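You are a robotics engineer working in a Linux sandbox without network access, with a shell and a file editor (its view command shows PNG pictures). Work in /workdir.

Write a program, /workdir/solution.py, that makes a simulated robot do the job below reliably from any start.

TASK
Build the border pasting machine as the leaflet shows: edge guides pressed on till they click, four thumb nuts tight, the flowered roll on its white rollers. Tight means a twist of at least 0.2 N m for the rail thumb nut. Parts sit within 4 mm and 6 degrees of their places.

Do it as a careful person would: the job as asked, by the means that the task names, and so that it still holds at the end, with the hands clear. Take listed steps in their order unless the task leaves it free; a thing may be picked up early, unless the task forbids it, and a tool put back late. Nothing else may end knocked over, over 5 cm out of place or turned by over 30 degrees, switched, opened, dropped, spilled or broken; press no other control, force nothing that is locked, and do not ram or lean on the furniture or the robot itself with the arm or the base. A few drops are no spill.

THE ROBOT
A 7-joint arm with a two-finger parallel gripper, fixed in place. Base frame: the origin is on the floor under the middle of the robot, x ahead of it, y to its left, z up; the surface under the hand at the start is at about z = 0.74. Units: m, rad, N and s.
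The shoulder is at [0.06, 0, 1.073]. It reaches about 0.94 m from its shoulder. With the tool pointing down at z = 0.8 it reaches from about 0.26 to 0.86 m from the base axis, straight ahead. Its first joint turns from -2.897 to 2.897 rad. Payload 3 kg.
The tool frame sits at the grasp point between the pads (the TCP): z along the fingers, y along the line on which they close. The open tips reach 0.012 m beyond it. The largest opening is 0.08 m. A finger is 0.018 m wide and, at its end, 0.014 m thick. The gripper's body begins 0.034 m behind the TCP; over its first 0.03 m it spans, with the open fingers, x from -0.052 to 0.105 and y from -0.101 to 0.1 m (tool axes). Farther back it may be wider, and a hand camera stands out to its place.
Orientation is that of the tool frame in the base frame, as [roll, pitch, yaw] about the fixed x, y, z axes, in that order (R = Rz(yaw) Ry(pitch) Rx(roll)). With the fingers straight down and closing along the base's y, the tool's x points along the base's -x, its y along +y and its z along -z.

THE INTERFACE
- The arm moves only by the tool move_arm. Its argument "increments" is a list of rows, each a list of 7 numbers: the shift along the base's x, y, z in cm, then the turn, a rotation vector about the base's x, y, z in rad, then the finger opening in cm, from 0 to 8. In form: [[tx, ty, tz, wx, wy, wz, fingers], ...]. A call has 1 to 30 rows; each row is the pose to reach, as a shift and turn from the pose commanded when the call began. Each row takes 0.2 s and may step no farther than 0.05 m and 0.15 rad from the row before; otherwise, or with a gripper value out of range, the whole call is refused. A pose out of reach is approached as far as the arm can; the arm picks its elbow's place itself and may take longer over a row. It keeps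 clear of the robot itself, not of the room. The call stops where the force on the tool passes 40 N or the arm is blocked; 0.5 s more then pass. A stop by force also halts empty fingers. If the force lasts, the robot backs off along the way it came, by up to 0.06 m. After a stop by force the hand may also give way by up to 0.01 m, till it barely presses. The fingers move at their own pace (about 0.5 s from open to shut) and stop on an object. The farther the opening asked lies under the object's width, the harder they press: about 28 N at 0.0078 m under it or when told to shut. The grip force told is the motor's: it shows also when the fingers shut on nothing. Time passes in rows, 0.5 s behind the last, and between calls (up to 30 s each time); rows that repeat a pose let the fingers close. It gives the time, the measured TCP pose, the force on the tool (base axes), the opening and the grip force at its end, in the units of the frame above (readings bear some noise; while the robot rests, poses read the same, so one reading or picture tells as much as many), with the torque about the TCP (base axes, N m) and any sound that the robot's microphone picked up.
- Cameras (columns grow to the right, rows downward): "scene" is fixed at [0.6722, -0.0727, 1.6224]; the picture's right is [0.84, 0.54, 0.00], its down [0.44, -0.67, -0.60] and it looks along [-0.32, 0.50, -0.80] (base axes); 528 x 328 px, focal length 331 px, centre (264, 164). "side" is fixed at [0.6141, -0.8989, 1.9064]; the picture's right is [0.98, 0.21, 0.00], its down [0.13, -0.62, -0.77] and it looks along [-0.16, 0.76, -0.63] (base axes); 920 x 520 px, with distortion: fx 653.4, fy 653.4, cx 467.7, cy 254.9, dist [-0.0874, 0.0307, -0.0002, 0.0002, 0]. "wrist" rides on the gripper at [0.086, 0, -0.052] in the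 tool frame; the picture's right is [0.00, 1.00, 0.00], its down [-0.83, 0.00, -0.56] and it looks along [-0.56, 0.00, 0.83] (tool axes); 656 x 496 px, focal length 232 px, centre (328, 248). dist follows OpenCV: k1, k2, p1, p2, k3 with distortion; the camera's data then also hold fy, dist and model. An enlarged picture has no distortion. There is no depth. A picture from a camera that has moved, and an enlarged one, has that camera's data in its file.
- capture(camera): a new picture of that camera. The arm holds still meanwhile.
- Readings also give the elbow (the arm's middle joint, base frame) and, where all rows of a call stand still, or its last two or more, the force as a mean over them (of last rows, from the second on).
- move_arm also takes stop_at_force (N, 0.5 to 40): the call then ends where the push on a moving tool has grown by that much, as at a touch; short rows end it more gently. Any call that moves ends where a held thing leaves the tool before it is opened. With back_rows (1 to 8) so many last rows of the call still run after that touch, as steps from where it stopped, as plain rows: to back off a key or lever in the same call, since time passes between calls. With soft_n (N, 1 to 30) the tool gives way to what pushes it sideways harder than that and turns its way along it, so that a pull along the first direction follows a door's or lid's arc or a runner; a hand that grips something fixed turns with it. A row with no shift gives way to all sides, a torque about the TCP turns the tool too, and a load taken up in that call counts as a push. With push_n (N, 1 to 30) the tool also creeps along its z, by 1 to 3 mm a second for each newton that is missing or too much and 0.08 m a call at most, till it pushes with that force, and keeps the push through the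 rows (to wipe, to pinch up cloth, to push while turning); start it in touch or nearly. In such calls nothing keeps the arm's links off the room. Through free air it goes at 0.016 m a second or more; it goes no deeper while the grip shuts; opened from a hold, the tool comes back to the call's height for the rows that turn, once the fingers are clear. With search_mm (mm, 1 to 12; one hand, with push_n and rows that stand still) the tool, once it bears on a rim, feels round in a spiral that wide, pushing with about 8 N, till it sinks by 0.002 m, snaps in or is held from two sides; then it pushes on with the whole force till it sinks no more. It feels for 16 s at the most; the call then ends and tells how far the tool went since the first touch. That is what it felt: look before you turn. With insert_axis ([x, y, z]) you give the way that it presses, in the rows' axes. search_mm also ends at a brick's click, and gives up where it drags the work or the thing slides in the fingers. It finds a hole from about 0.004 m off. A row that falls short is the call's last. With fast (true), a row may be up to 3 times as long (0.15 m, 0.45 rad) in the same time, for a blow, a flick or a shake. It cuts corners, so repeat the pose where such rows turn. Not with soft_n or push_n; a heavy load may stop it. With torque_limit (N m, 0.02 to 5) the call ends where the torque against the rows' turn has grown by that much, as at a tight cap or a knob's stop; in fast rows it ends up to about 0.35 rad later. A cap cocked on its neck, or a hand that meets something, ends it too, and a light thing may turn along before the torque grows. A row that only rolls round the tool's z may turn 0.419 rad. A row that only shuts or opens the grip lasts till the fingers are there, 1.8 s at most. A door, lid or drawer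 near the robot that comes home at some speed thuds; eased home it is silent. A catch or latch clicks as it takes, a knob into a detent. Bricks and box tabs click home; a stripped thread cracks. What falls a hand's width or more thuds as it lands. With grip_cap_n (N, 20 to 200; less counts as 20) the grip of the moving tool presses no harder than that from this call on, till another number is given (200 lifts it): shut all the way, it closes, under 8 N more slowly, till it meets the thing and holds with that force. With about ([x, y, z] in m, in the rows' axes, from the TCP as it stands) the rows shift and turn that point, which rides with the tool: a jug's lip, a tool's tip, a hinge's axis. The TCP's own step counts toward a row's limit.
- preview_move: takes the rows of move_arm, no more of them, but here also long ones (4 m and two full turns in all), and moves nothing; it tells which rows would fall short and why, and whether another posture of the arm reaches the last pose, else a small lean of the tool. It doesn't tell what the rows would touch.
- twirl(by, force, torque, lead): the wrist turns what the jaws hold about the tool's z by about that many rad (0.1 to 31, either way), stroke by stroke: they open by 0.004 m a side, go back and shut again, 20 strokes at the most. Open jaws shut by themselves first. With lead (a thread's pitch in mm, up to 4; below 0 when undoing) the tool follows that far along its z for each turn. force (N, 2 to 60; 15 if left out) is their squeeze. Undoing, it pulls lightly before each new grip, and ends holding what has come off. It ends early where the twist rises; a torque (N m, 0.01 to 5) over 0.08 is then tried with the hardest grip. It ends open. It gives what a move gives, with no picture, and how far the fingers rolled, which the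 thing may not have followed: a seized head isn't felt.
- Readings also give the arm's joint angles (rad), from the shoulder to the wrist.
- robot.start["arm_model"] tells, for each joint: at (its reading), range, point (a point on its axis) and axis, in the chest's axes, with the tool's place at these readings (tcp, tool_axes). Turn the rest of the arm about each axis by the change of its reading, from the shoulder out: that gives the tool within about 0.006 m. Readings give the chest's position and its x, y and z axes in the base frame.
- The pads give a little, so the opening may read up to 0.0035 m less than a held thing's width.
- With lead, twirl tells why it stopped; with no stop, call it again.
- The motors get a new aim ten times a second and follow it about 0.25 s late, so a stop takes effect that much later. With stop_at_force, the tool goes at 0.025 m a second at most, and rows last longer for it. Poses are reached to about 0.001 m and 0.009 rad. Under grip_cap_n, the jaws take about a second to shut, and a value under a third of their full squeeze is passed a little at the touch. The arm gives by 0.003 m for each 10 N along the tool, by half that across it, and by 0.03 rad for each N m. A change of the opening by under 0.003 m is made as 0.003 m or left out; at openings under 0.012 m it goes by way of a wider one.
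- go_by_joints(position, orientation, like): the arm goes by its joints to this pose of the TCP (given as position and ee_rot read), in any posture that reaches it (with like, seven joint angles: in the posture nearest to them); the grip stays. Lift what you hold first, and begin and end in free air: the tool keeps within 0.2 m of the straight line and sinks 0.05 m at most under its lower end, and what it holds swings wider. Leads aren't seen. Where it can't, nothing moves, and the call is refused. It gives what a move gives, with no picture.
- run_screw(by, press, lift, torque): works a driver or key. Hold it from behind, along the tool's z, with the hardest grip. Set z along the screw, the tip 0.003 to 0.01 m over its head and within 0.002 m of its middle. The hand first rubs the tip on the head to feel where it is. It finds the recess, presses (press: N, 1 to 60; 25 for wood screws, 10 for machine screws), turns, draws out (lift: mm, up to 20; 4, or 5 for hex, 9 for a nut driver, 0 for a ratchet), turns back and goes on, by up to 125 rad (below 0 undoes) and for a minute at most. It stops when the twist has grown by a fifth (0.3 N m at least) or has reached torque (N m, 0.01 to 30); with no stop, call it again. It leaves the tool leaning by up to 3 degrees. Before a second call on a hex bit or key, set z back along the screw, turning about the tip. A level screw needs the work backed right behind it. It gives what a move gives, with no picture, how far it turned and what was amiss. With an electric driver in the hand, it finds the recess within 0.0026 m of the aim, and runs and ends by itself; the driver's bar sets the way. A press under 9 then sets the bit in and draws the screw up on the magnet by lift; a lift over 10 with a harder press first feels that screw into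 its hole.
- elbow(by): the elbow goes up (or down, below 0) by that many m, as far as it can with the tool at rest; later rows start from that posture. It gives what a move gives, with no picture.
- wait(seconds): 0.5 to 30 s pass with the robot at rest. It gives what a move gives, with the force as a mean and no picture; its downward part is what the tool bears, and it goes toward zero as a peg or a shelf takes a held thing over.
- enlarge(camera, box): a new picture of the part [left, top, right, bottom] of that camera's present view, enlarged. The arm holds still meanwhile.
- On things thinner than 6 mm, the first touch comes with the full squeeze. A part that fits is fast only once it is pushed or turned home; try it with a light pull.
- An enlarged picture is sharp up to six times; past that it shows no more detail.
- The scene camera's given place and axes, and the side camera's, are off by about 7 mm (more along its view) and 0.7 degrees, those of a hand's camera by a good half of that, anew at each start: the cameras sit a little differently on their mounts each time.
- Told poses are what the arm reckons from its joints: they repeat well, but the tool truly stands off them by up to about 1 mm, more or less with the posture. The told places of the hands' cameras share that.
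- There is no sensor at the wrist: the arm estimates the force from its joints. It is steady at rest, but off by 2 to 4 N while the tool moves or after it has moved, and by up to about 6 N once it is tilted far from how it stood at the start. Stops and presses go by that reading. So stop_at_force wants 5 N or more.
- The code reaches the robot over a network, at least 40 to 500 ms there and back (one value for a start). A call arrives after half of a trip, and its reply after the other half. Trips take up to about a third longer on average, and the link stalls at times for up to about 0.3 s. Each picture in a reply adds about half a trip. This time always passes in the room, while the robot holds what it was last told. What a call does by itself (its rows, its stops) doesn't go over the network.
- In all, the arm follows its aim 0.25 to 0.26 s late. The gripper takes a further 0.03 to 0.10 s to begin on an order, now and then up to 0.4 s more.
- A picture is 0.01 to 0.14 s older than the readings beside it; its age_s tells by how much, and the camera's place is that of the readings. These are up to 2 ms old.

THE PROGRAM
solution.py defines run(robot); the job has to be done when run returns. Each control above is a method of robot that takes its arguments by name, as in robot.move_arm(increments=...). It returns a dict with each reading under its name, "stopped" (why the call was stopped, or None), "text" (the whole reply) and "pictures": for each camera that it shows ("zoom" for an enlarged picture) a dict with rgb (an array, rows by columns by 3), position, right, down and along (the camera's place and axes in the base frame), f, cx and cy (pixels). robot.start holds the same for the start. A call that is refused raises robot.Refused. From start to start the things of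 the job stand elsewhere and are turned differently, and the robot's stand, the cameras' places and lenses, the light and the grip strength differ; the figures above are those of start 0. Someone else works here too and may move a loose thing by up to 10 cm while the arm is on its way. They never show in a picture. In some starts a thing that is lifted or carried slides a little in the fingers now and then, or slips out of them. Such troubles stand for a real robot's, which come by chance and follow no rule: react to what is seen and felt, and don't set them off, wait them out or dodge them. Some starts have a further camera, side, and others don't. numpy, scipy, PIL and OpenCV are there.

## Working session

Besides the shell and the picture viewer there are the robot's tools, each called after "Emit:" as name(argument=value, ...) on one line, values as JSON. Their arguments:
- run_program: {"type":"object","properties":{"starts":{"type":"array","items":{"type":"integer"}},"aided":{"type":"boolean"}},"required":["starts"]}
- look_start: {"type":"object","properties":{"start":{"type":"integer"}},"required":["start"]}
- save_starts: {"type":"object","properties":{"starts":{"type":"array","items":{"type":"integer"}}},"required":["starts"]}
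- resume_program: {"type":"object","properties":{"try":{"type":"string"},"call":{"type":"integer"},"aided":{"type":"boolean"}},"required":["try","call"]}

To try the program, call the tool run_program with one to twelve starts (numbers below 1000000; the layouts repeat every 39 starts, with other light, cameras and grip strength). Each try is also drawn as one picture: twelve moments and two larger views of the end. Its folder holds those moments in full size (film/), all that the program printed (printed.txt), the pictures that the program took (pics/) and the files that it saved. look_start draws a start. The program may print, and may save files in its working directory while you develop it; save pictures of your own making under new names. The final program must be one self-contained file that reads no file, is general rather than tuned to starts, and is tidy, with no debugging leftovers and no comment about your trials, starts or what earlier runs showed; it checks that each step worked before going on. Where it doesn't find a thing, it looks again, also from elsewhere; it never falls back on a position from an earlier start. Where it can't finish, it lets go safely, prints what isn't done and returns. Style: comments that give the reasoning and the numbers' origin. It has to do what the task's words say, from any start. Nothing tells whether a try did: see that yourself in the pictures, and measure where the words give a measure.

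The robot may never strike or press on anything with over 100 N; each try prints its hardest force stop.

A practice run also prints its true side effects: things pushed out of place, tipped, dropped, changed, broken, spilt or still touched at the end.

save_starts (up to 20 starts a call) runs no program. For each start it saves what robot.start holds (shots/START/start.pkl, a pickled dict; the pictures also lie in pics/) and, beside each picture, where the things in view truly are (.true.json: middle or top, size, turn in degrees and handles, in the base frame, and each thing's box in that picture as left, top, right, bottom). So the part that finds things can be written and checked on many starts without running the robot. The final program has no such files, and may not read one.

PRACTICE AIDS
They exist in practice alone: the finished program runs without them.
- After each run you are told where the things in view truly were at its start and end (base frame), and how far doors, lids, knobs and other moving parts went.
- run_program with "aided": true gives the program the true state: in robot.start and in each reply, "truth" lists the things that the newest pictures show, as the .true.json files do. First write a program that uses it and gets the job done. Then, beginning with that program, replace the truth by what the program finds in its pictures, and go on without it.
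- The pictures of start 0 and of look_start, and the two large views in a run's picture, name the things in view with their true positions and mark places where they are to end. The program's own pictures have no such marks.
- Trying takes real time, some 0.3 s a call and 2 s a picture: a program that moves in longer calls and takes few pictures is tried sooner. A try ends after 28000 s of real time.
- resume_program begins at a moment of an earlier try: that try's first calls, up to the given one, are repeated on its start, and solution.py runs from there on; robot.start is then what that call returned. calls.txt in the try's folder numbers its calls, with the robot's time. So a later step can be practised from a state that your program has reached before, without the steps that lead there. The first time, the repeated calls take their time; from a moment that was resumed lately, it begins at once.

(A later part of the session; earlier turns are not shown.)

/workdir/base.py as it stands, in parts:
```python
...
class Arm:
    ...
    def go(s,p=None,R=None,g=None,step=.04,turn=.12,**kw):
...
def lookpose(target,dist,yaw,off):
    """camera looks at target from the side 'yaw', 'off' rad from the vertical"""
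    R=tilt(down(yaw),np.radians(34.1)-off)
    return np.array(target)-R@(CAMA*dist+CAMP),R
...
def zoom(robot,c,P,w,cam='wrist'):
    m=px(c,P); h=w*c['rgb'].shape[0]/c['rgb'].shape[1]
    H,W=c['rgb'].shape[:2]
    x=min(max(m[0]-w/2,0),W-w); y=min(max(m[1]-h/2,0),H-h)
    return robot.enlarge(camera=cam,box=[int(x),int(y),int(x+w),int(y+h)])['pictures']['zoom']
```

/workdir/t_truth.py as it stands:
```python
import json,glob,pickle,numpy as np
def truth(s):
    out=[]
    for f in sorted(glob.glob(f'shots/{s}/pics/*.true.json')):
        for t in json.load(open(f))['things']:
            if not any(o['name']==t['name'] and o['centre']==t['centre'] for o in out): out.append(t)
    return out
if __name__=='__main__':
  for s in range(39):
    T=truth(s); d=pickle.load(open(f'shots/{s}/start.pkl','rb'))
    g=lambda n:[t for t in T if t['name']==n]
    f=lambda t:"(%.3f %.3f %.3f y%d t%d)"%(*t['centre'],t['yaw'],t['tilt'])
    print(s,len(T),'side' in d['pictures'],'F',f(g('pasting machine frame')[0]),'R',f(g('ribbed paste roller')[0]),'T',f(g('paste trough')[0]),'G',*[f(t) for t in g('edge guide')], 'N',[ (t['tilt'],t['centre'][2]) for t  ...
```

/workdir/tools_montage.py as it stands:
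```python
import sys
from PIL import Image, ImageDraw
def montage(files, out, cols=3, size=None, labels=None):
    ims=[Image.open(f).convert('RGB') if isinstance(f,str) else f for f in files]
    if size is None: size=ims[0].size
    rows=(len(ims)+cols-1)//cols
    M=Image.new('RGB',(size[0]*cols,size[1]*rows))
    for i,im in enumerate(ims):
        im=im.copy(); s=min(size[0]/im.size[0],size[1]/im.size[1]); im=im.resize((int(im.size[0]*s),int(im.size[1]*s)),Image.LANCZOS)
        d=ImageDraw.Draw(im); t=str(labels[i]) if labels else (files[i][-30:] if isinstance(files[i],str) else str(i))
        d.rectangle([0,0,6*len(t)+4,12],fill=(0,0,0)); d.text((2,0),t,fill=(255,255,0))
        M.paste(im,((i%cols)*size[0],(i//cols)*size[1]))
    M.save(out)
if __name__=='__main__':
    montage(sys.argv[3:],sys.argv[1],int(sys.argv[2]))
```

View /workdir/v/l1.png

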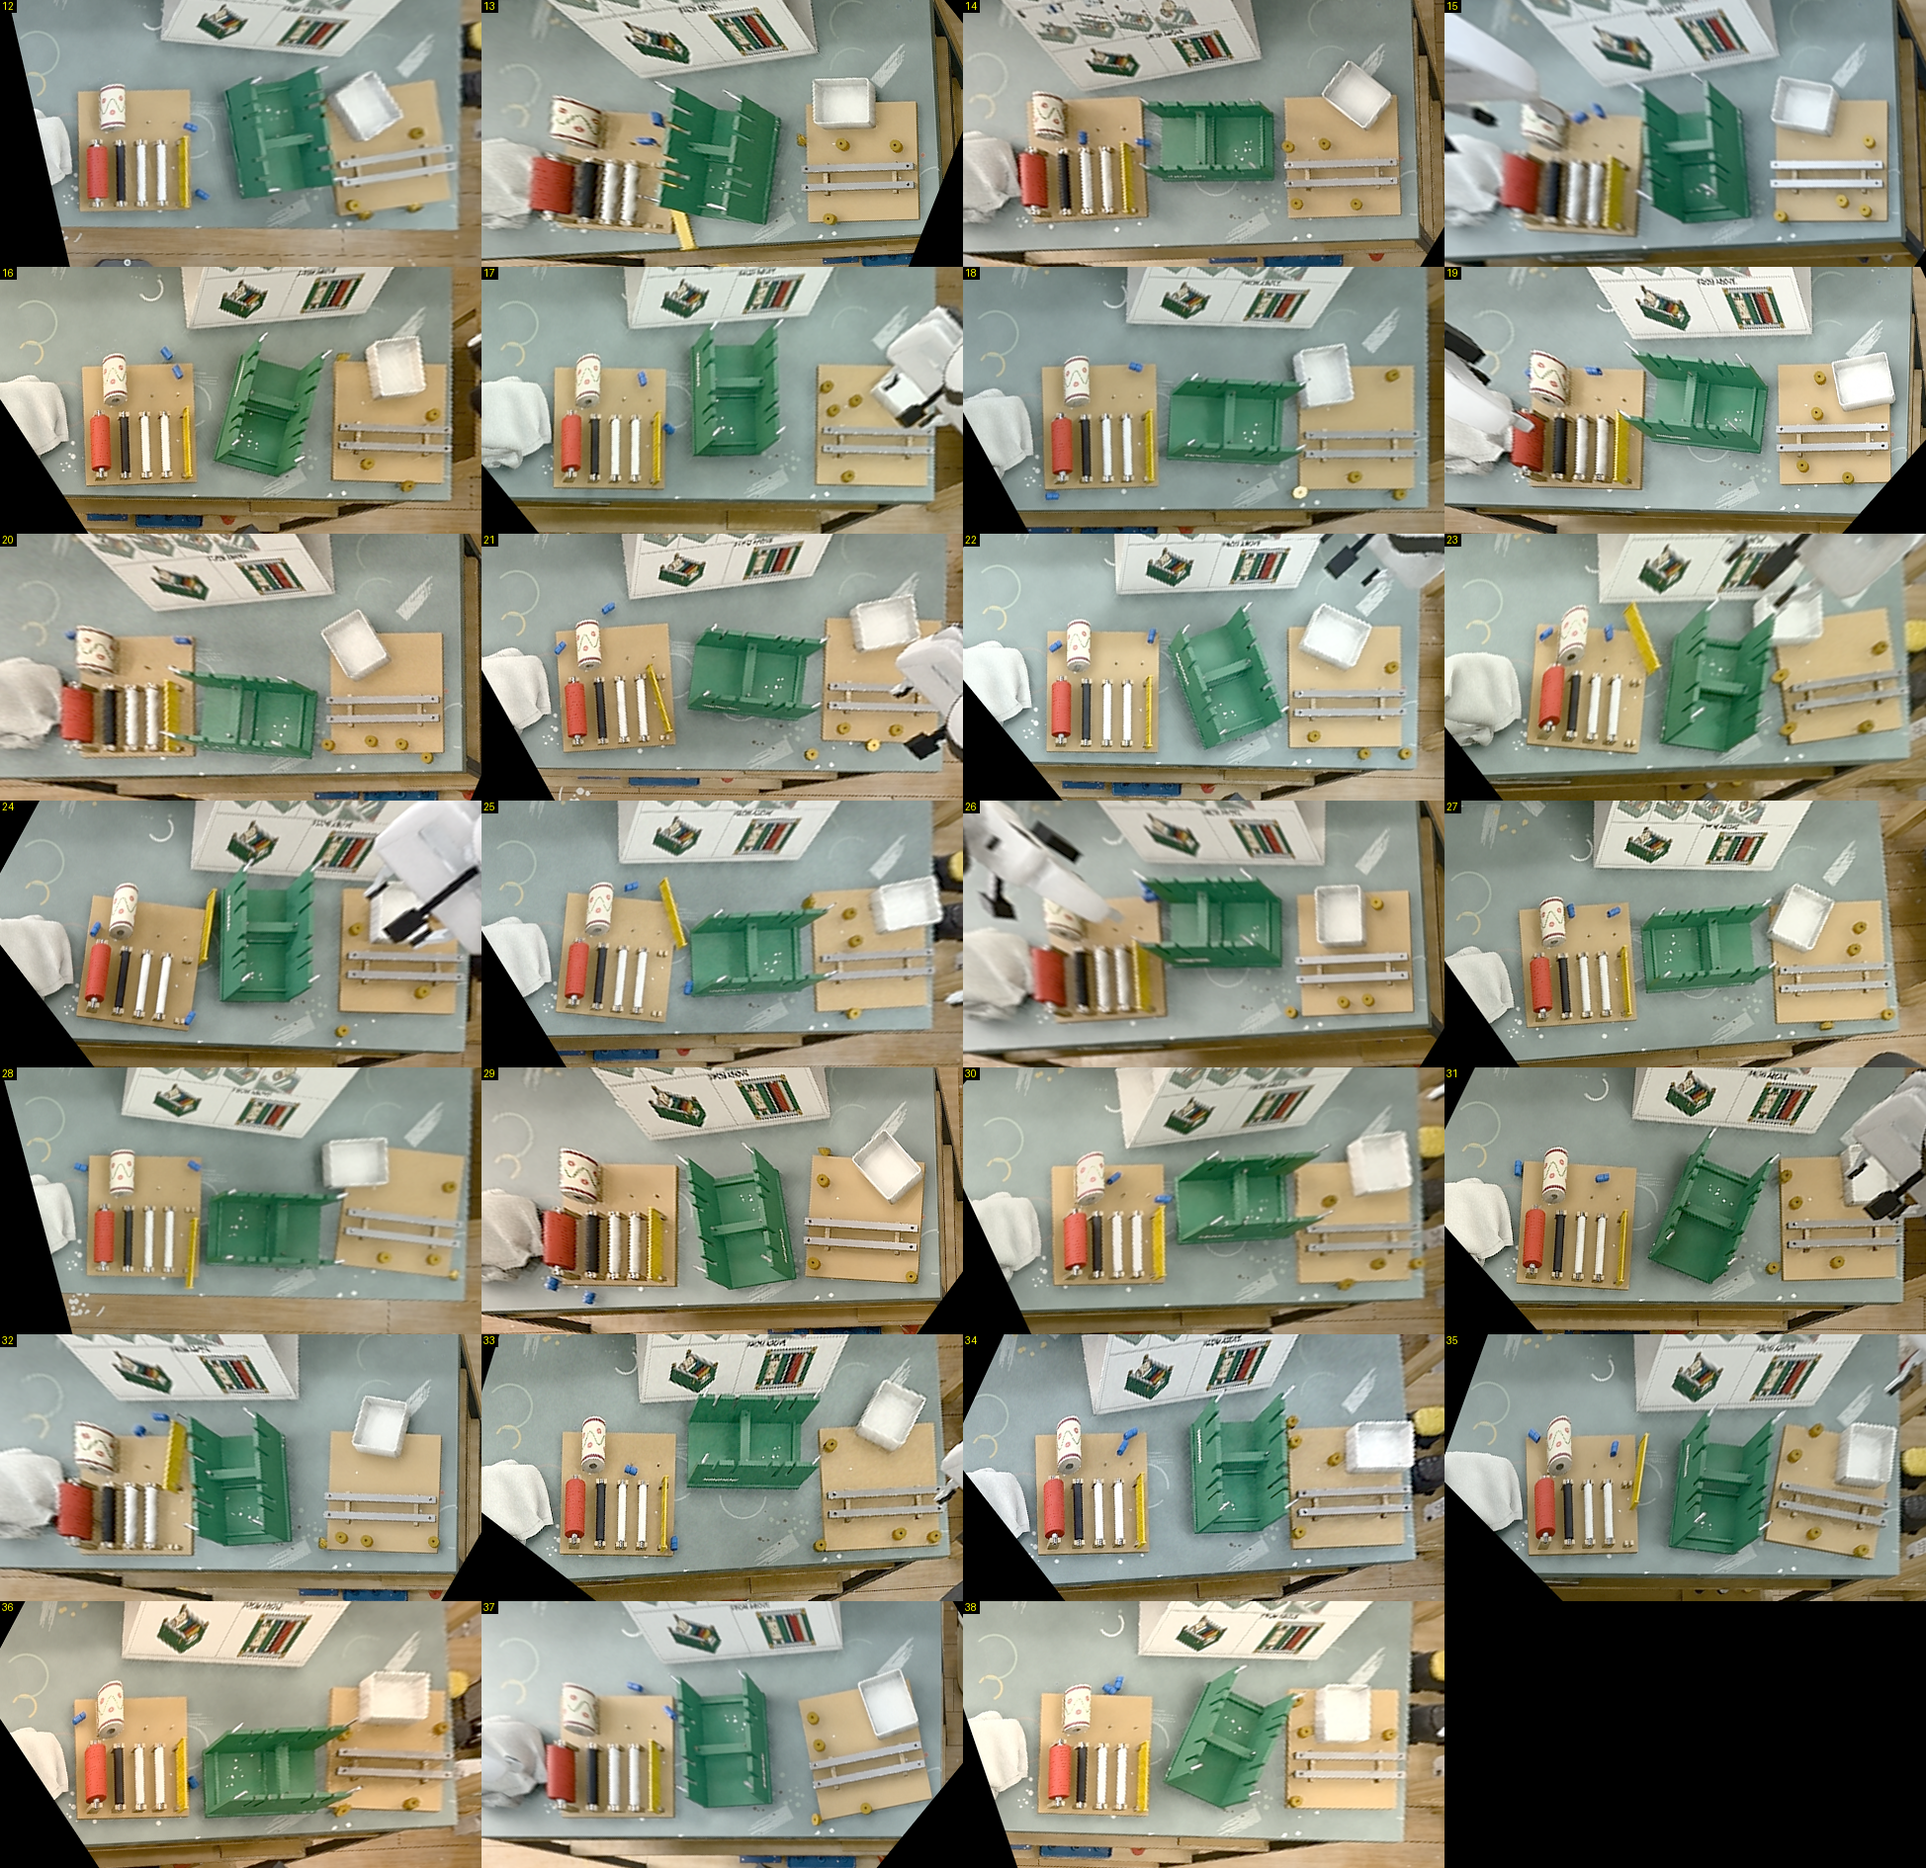

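```bash
cd /workdir
python3 - <<'EOF'
from dev import *
from t_truth import truth
for s in (8,13,21,23,24,25,28,32,35):
    T=truth(s); g=lambda n:[t for t in T if t['name']==n]
    w=g('wiper bar')[0]; F=g('pasting machine frame')[0]; y=np.radians(F['yaw']); ex=np.array([np.cos(y),np.sin(y),0]); ey=np.cross([0,0,1],ex); d=np.array(w['centre'])-F['centre']
    print(s,w['centre'],w['yaw'],w['tilt'],w['foot_top_z'],'rel frame',round(d@ex*1000),round(d@ey*1000),w['yaw']-F['yaw'])
print(set((t['name'],t['tilt']) for s in range(39) for t in truth(s) if 'roll' in t['name'] or 'rail'==t['name'][-4:] or 'frame' in t['name']))
EOF
cat > body.py <<'EOF'
def run(robot):
    a=Arm(robot); seen=set()
    def view(T,dist,yaw,off,ws=()):
        p,R=lookpose(T,dist,np.radians(yaw),np.radians(off))
        a.go([a.p[0],a.p[1],max(a.p[2],p[2],.95)])
        a.go([p[0],p[1],a.p[2]],R); r=a.go(p); robot.wait(seconds=.5)
        r=robot.capture(camera='wrist'); c=r['pictures']['wrist']
        for t in r['truth']:
            if t['name'] not in seen: seen.add(t['name']); print(t)
        for w in ws: zoom(robot,c,T,w)
    for t in robot.start['truth']: seen.add(t['name'])
    view([.54,.59,.76],.33,-135,34)
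    view([.40,.66,.76],.33,-100,34)
    view([-.08,.80,.78],.30,-90,34,[330])
    view([-.08,.80,.78],.30,-48,45,[330])
    view([-.08,.80,.78],.30,-140,45,[330])
    view([.134,.804,.773],.2,-138,34,[200])
    view([.134,.804,.773],.2,-48,45,[200])
    view([.134,.75,.773],.3,-100,20,[400])
    view([.5,.28,.75],.35,-135,10,[400])
    view([.628,.282,.76],.18,-167,55,[260])
    view([.628,.282,.76],.18,-77,55,[260])
    print(robot.preview_move(increments=[[10,0,0,0,0,0,8],[50,0,0,0,0,0,8]]))
    print(robot.preview_move(increments=[[0,0,5,0,0,1.5,8],[0,0,5,0,0,3,8],[0,0,5,0,0,4.5,8]]))
    print(robot.preview_move(increments=[[0,0,5,0,0,0,8]]))
    print({k:v for k,v in a.go(a.p+[0,0,.02],None,0).items() if k not in('truth','text')})
EOF
cat base.py body.py > solution.py
```

```text
8 [0.257, 0.503, 0.749] 67.0 91 [0.74, 0.758] rel frame -155 -6 109.0
13 [0.233, 0.548, 0.748] -89.0 93 [0.737, 0.759] rel frame 132 -120 56.0
21 [0.288, 0.54, 0.761] -28.0 0 [0.748, 0.774] rel frame -200 -71 23.0
23 [0.292, 0.575, 0.761] 155.0 0 [0.748, 0.774] rel frame 91 166 120.0
24 [0.222, 0.609, 0.753] -51.0 0 [0.74, 0.766] rel frame -35 -116 83.0
25 [0.427, 0.562, 0.761] 150.0 0 [0.748, 0.774] rel frame -177 108 193.0
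28 [0.187, 0.485, 0.763] 132.0 2 [0.748, 0.778] rel frame 172 57 -2.0
32 [0.334, 0.63, 0.762] 131.0 1 [0.748, 0.777] rel frame -79 -161 261.0
35 [0.282, 0.572, 0.761] 127.0 0 [0.748, 0.774] rel frame -24 -180 269.0
{('idler roller', 90), ('press roller', 90), ('ribbed paste roller', 90), ('pasting machine frame', 0), ('keeper rail', 0), ('flowered border roll', 90)}
```

Emit:
run_program(starts=[0], aided=true)

```text
start 0: the program ran to its end; ended at 67 s after 68 calls; force stops 0; side effects: none; picture: runs/007_start0/film.png
truly, at the start (base frame, m): pasting machine frame middle [0.293, 0.471, 0.789], turned -155.0 degrees; ribbed paste roller middle [0.001, 0.736, 0.776], turned -48.0 degrees; press roller middle [0.039, 0.692, 0.764], turned -48.0 degrees; idler roller middle [0.071, 0.657, 0.762], turned -48.0 degrees; idler roller middle [0.102, 0.622, 0.762], turned -48.0 degrees; wiper bar middle [0.134, 0.586, 0.764], turned -48.0 degrees; flowered border roll middle [0.134, 0.804, 0.773], turned -48.0 degrees; paste trough middle [0.628, 0.282, 0.76], turned 103.0 degrees; keeper rail middle [0.462, 0.23, 0.76], turned -42.0 degrees; keeper rail middle [0.491, 0.262, 0.76], turned -42.0 degrees; edge guide middle [0.25, 0.658, 0.755], turned 175.0 degrees; edge guide middle [0.143, 0.546, 0.751], turned 0.0 degrees; rail thumb nut middle [0.551, 0.42, 0.755], turned 40.0 degrees; rail thumb nut middle [0.407, 0.213, 0.755], turned -42.0 degrees; rail thumb nut middle [0.449, 0.156, 0.755], turned 101.0 degrees; rail thumb nut middle [0.509, 0.107, 0.755], turned 117.0 degrees
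truly, at the end (base frame, m): pasting machine frame middle [0.293, 0.471, 0.789], turned -155.0 degrees; ribbed paste roller middle [0.001, 0.736, 0.776], turned -48.0 degrees; press roller middle [0.039, 0.692, 0.764], turned -48.0 degrees; idler roller middle [0.071, 0.657, 0.762], turned -48.0 degrees; idler roller middle [0.102, 0.622, 0.762], turned -48.0 degrees; wiper bar middle [0.134, 0.586, 0.764], turned -48.0 degrees; flowered border roll middle [0.134, 0.804, 0.773], turned -48.0 degrees; paste trough middle [0.628, 0.282, 0.76], turned 103.0 degrees; keeper rail middle [0.462, 0.23, 0.76], turned -42.0 degrees; keeper rail middle [0.491, 0.262, 0.76], turned -42.0 degrees; edge guide middle [0.25, 0.658, 0.755], turned 175.0 degrees; rail thumb nut middle [0.551, 0.42, 0.755], turned 40.0 degrees; rail thumb nut middle [0.407, 0.213, 0.755], turned -42.0 degrees; rail thumb nut middle [0.449, 0.156, 0.755], turned 101.0 degrees; rail thumb nut middle [0.509, 0.107, 0.755], turned 117.0 degrees; parts board middle [0.505, 0.279, 0.748], turned -42.0 degrees
692, 0.764], 'size': [0.02, 0.02, 0.152], 'yaw': -48.0, 'tilt': 90, 'foot_top_z': [0.754, 0.774]}, {'name': 'idler roller', 'centre': [0.071, 0.657, 0.762], 'size': [0.016, 0.016, 0.152], 'yaw': -48.0, 'tilt': 90, 'foot_top_z': [0.754, 0.77]}, {'name': 'idler roller', 'centre': [0.102, 0.622, 0.762], 'size': [0.016, 0.016, 0.152], 'yaw': -48.0, 'tilt': 90, 'foot_top_z': [0.754, 0.77]}, {'name': 'wiper bar', 'centre': [0.134, 0.586, 0.764], 'size': [0.01, 0.159, 0.026], 'yaw': -48.0, 'tilt': 0, 'foot_top_z': [0.751, 0.777]}, {'name': 'flowered border roll', 'centre': [0.134, 0.804, 0.773], 'size': [0.05, 0.05, 0.09], 'yaw': -48.0, 'tilt': 90, 'foot_top_z': [0.748, 0.798]}, {'name': 'paste trough', 'centre':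 [0.628, 0.282, 0.76], 'size': [0.102, 0.126, 0.025], 'yaw': 103.0, 'tilt': 0, 'foot_top_z': [0.748, 0.773]}, {'name': 'keeper rail', 'centre': [0.462, 0.23, 0.76], 'size': [0.256, 0.016, 0.008], 'yaw': -42.0, 'tilt': 0, 'foot_top_z': [0.756, 0.764]}, {'name': 'keeper rail', 'centre': [0.491, 0.262, 0.76], 'size': [0.256, 0.016, 0.008], 'yaw': -42.0, 'tilt': 0, 'foot_top_z': [0.756, 0.764]}, {'name': 'edge guide', 'centre': [0.25, 0.658, 0.755], 'size': [0.015, 0.015, 0.028], 'yaw': 175.0, 'tilt': 91, 'foot_top_z': [0.748, 0.763]}, {'name': 'rail thumb nut', 'centre': [0.551, 0.42, 0.755], 'size': [0.026, 0.026, 0.014], 'yaw': 40.0, 'tilt': 0, 'foot_top_z': [0.748, 0.762]}, {'name': 'rail thumb nut', 'centre': [0.407, 0.213, 0.755], 'size': [0.026, 0.026, 0.014], 'yaw': -42.0, 'tilt': 0, 'foot_top_z': [0.748, 0.762]}, {'name': 'rail thumb nut', 'centre': [0.449, 0.156, 0.755], 'size': [0.026, 0.026, 0.014], 'yaw': 101.0, 'tilt': 0, 'foot_top_z': [0.748, 0.762]}, {'name': 'rail thumb nut', 'centre': [0.509, 0.107, 0.755], 'size': [0.026, 0.026, 0.014], 'yaw': 117.0, 'tilt': 0, 'foot_top_z': [0.748, 0.762]}, {'name': 'parts board', 'centre': [0.505, 0.279, 0.748], 'size': [0.26, 0.28, 0.016], 'yaw': -42.0, 'tilt': 0, 'foot_top_z': [0.74, 0.756]}], 'pictures': {}}
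{'stopped': None, 'time': 67.4, 'position': [0.6387, 0.2346, 0.8653], 'ee_rot': [3.141, 0.366, -1.348], 'contact_force': [0.5, -1.3, 1.3], 'moment': [0.1, 0.07, -0.04], 'gripper_width': 0.0, 'finger_force': 20.4, 'joint angles': [0.185, 0.508, 0.145, 1.946, 0.461, 0.712, -1.838], 'elbow': [0.279, 0.0531, 1.309], "joints allow a turn about the tool's z of": [4.189, -2.618], 'chest position': [0.0001, 0.0001, 1.0731], 'chest axes': [[1.0, 0.0, 0.0], [0.0, 1.0, 0.0], [0.0, 0.0, 1.0]], 'pictures': {}}
```

```bash
cd /workdir && sed -e "s/'truth'.*//" runs/007_start0/printed.txt | cut -c1-900; python3 - <<'EOF'
from tools_montage import *
import glob
fs=sorted(glob.glob('runs/007_start0/pics/*.png'))[3:]; print([f[-13:] for f in fs])
montage(fs[:2]+[f for f in fs if 'zoom' in f],'v/l1.png',4,size=(492,372))
EOF
```

```text
{'name': 'pasting machine leaflet', 'centre': [0.593, 0.638, 0.873], 'size': [0.42, 0.193, 0.265], 'yaw': -39.0, 'tilt': 0, 'foot_top_z': [0.74, 1.005]}
{'name': 'white work shorts', 'centre': [-0.126, 0.894, 0.773], 'corners': [[0.019, 0.864, 0.743], [-0.161, 1.007, 0.741], [-0.244, 0.881, 0.774], [-0.047, 0.762, 0.742]], 'top_z': 0.855, 'own_corners': [[-0.165, 0.869, 0.741], [-0.067, 0.784, 0.741], [0.006, 0.858, 0.746], [-0.081, 0.981, 0.742]], 'lies_open': 0.18, 'neck': [-0.058, 0.855, 0.741]}
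{'name': 'parts board', 'centre': [0.107, 0.699, 0.76], 'size': [0.26, 0.28, 0.04], 'yaw': -48.0, 'tilt': 0, 'foot_top_z': [0.74, 0.78]}
{'stopped': None, 'text': 'would fall short: row 2 (row 2: the arm is stretched; short by 0.305 m and 0.0 rad; no clear posture reaches the last pose from here)', 'would fall short': 'row 2 (row 2: the arm is stretched; short by 0.305 m and 0.0 rad; no clear posture reaches the last pose from here)', 
{'stopped': None, 'text': 'would fall short: row 3 (row 3: joint 7 at its end (1 is at the shoulder); short by 0.0 m and 1.501 rad; another posture of the arm reaches the last pose)', 'would fall short': 'row 3 (row 3: joint 7 at its end (1 is at the shoulder); short by 0.0 m and 1.501 rad; another posture of the arm reaches the last pose)', 
{'stopped': None, 'text': 'every row is in reach', 'every row is in reach': '', 
{'stopped': None, 'time': 67.4, 'position': [0.6387, 0.2346, 0.8653], 'ee_rot': [3.141, 0.366, -1.348], 'contact_force': [0.5, -1.3, 1.3], 'moment': [0.1, 0.07, -0.04], 'gripper_width': 0.0, 'finger_force': 20.4, 'joint angles': [0.185, 0.508, 0.145, 1.946, 0.461, 0.712, -1.838], 'elbow': [0.279, 0.0531, 1.309], "joints allow a turn about the tool's z of": [4.189, -2.618], 'chest position': [0.0001, 0.0001, 1.0731], 'chest axes': [[1.0, 0.0, 0.0], [0.0, 1.0, 0.0], [0.0, 0.0, 1.0]], 'pictures': {}}
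['006_wrist.png', '011_wrist.png', '018_wrist.png', '/019_zoom.png', '024_wrist.png', '/025_zoom.png', '032_wrist.png', '/033_zoom.png', '039_wrist.png', '/040_zoom.png', '046_wrist.png', '/047_zoom.png', '053_wrist.png', '/054_zoom.png', '060_wrist.png', '/061_zoom.png', '067_wrist.png', '/068_zoom.png', '074_wrist.png', '/075_zoom.png']
```

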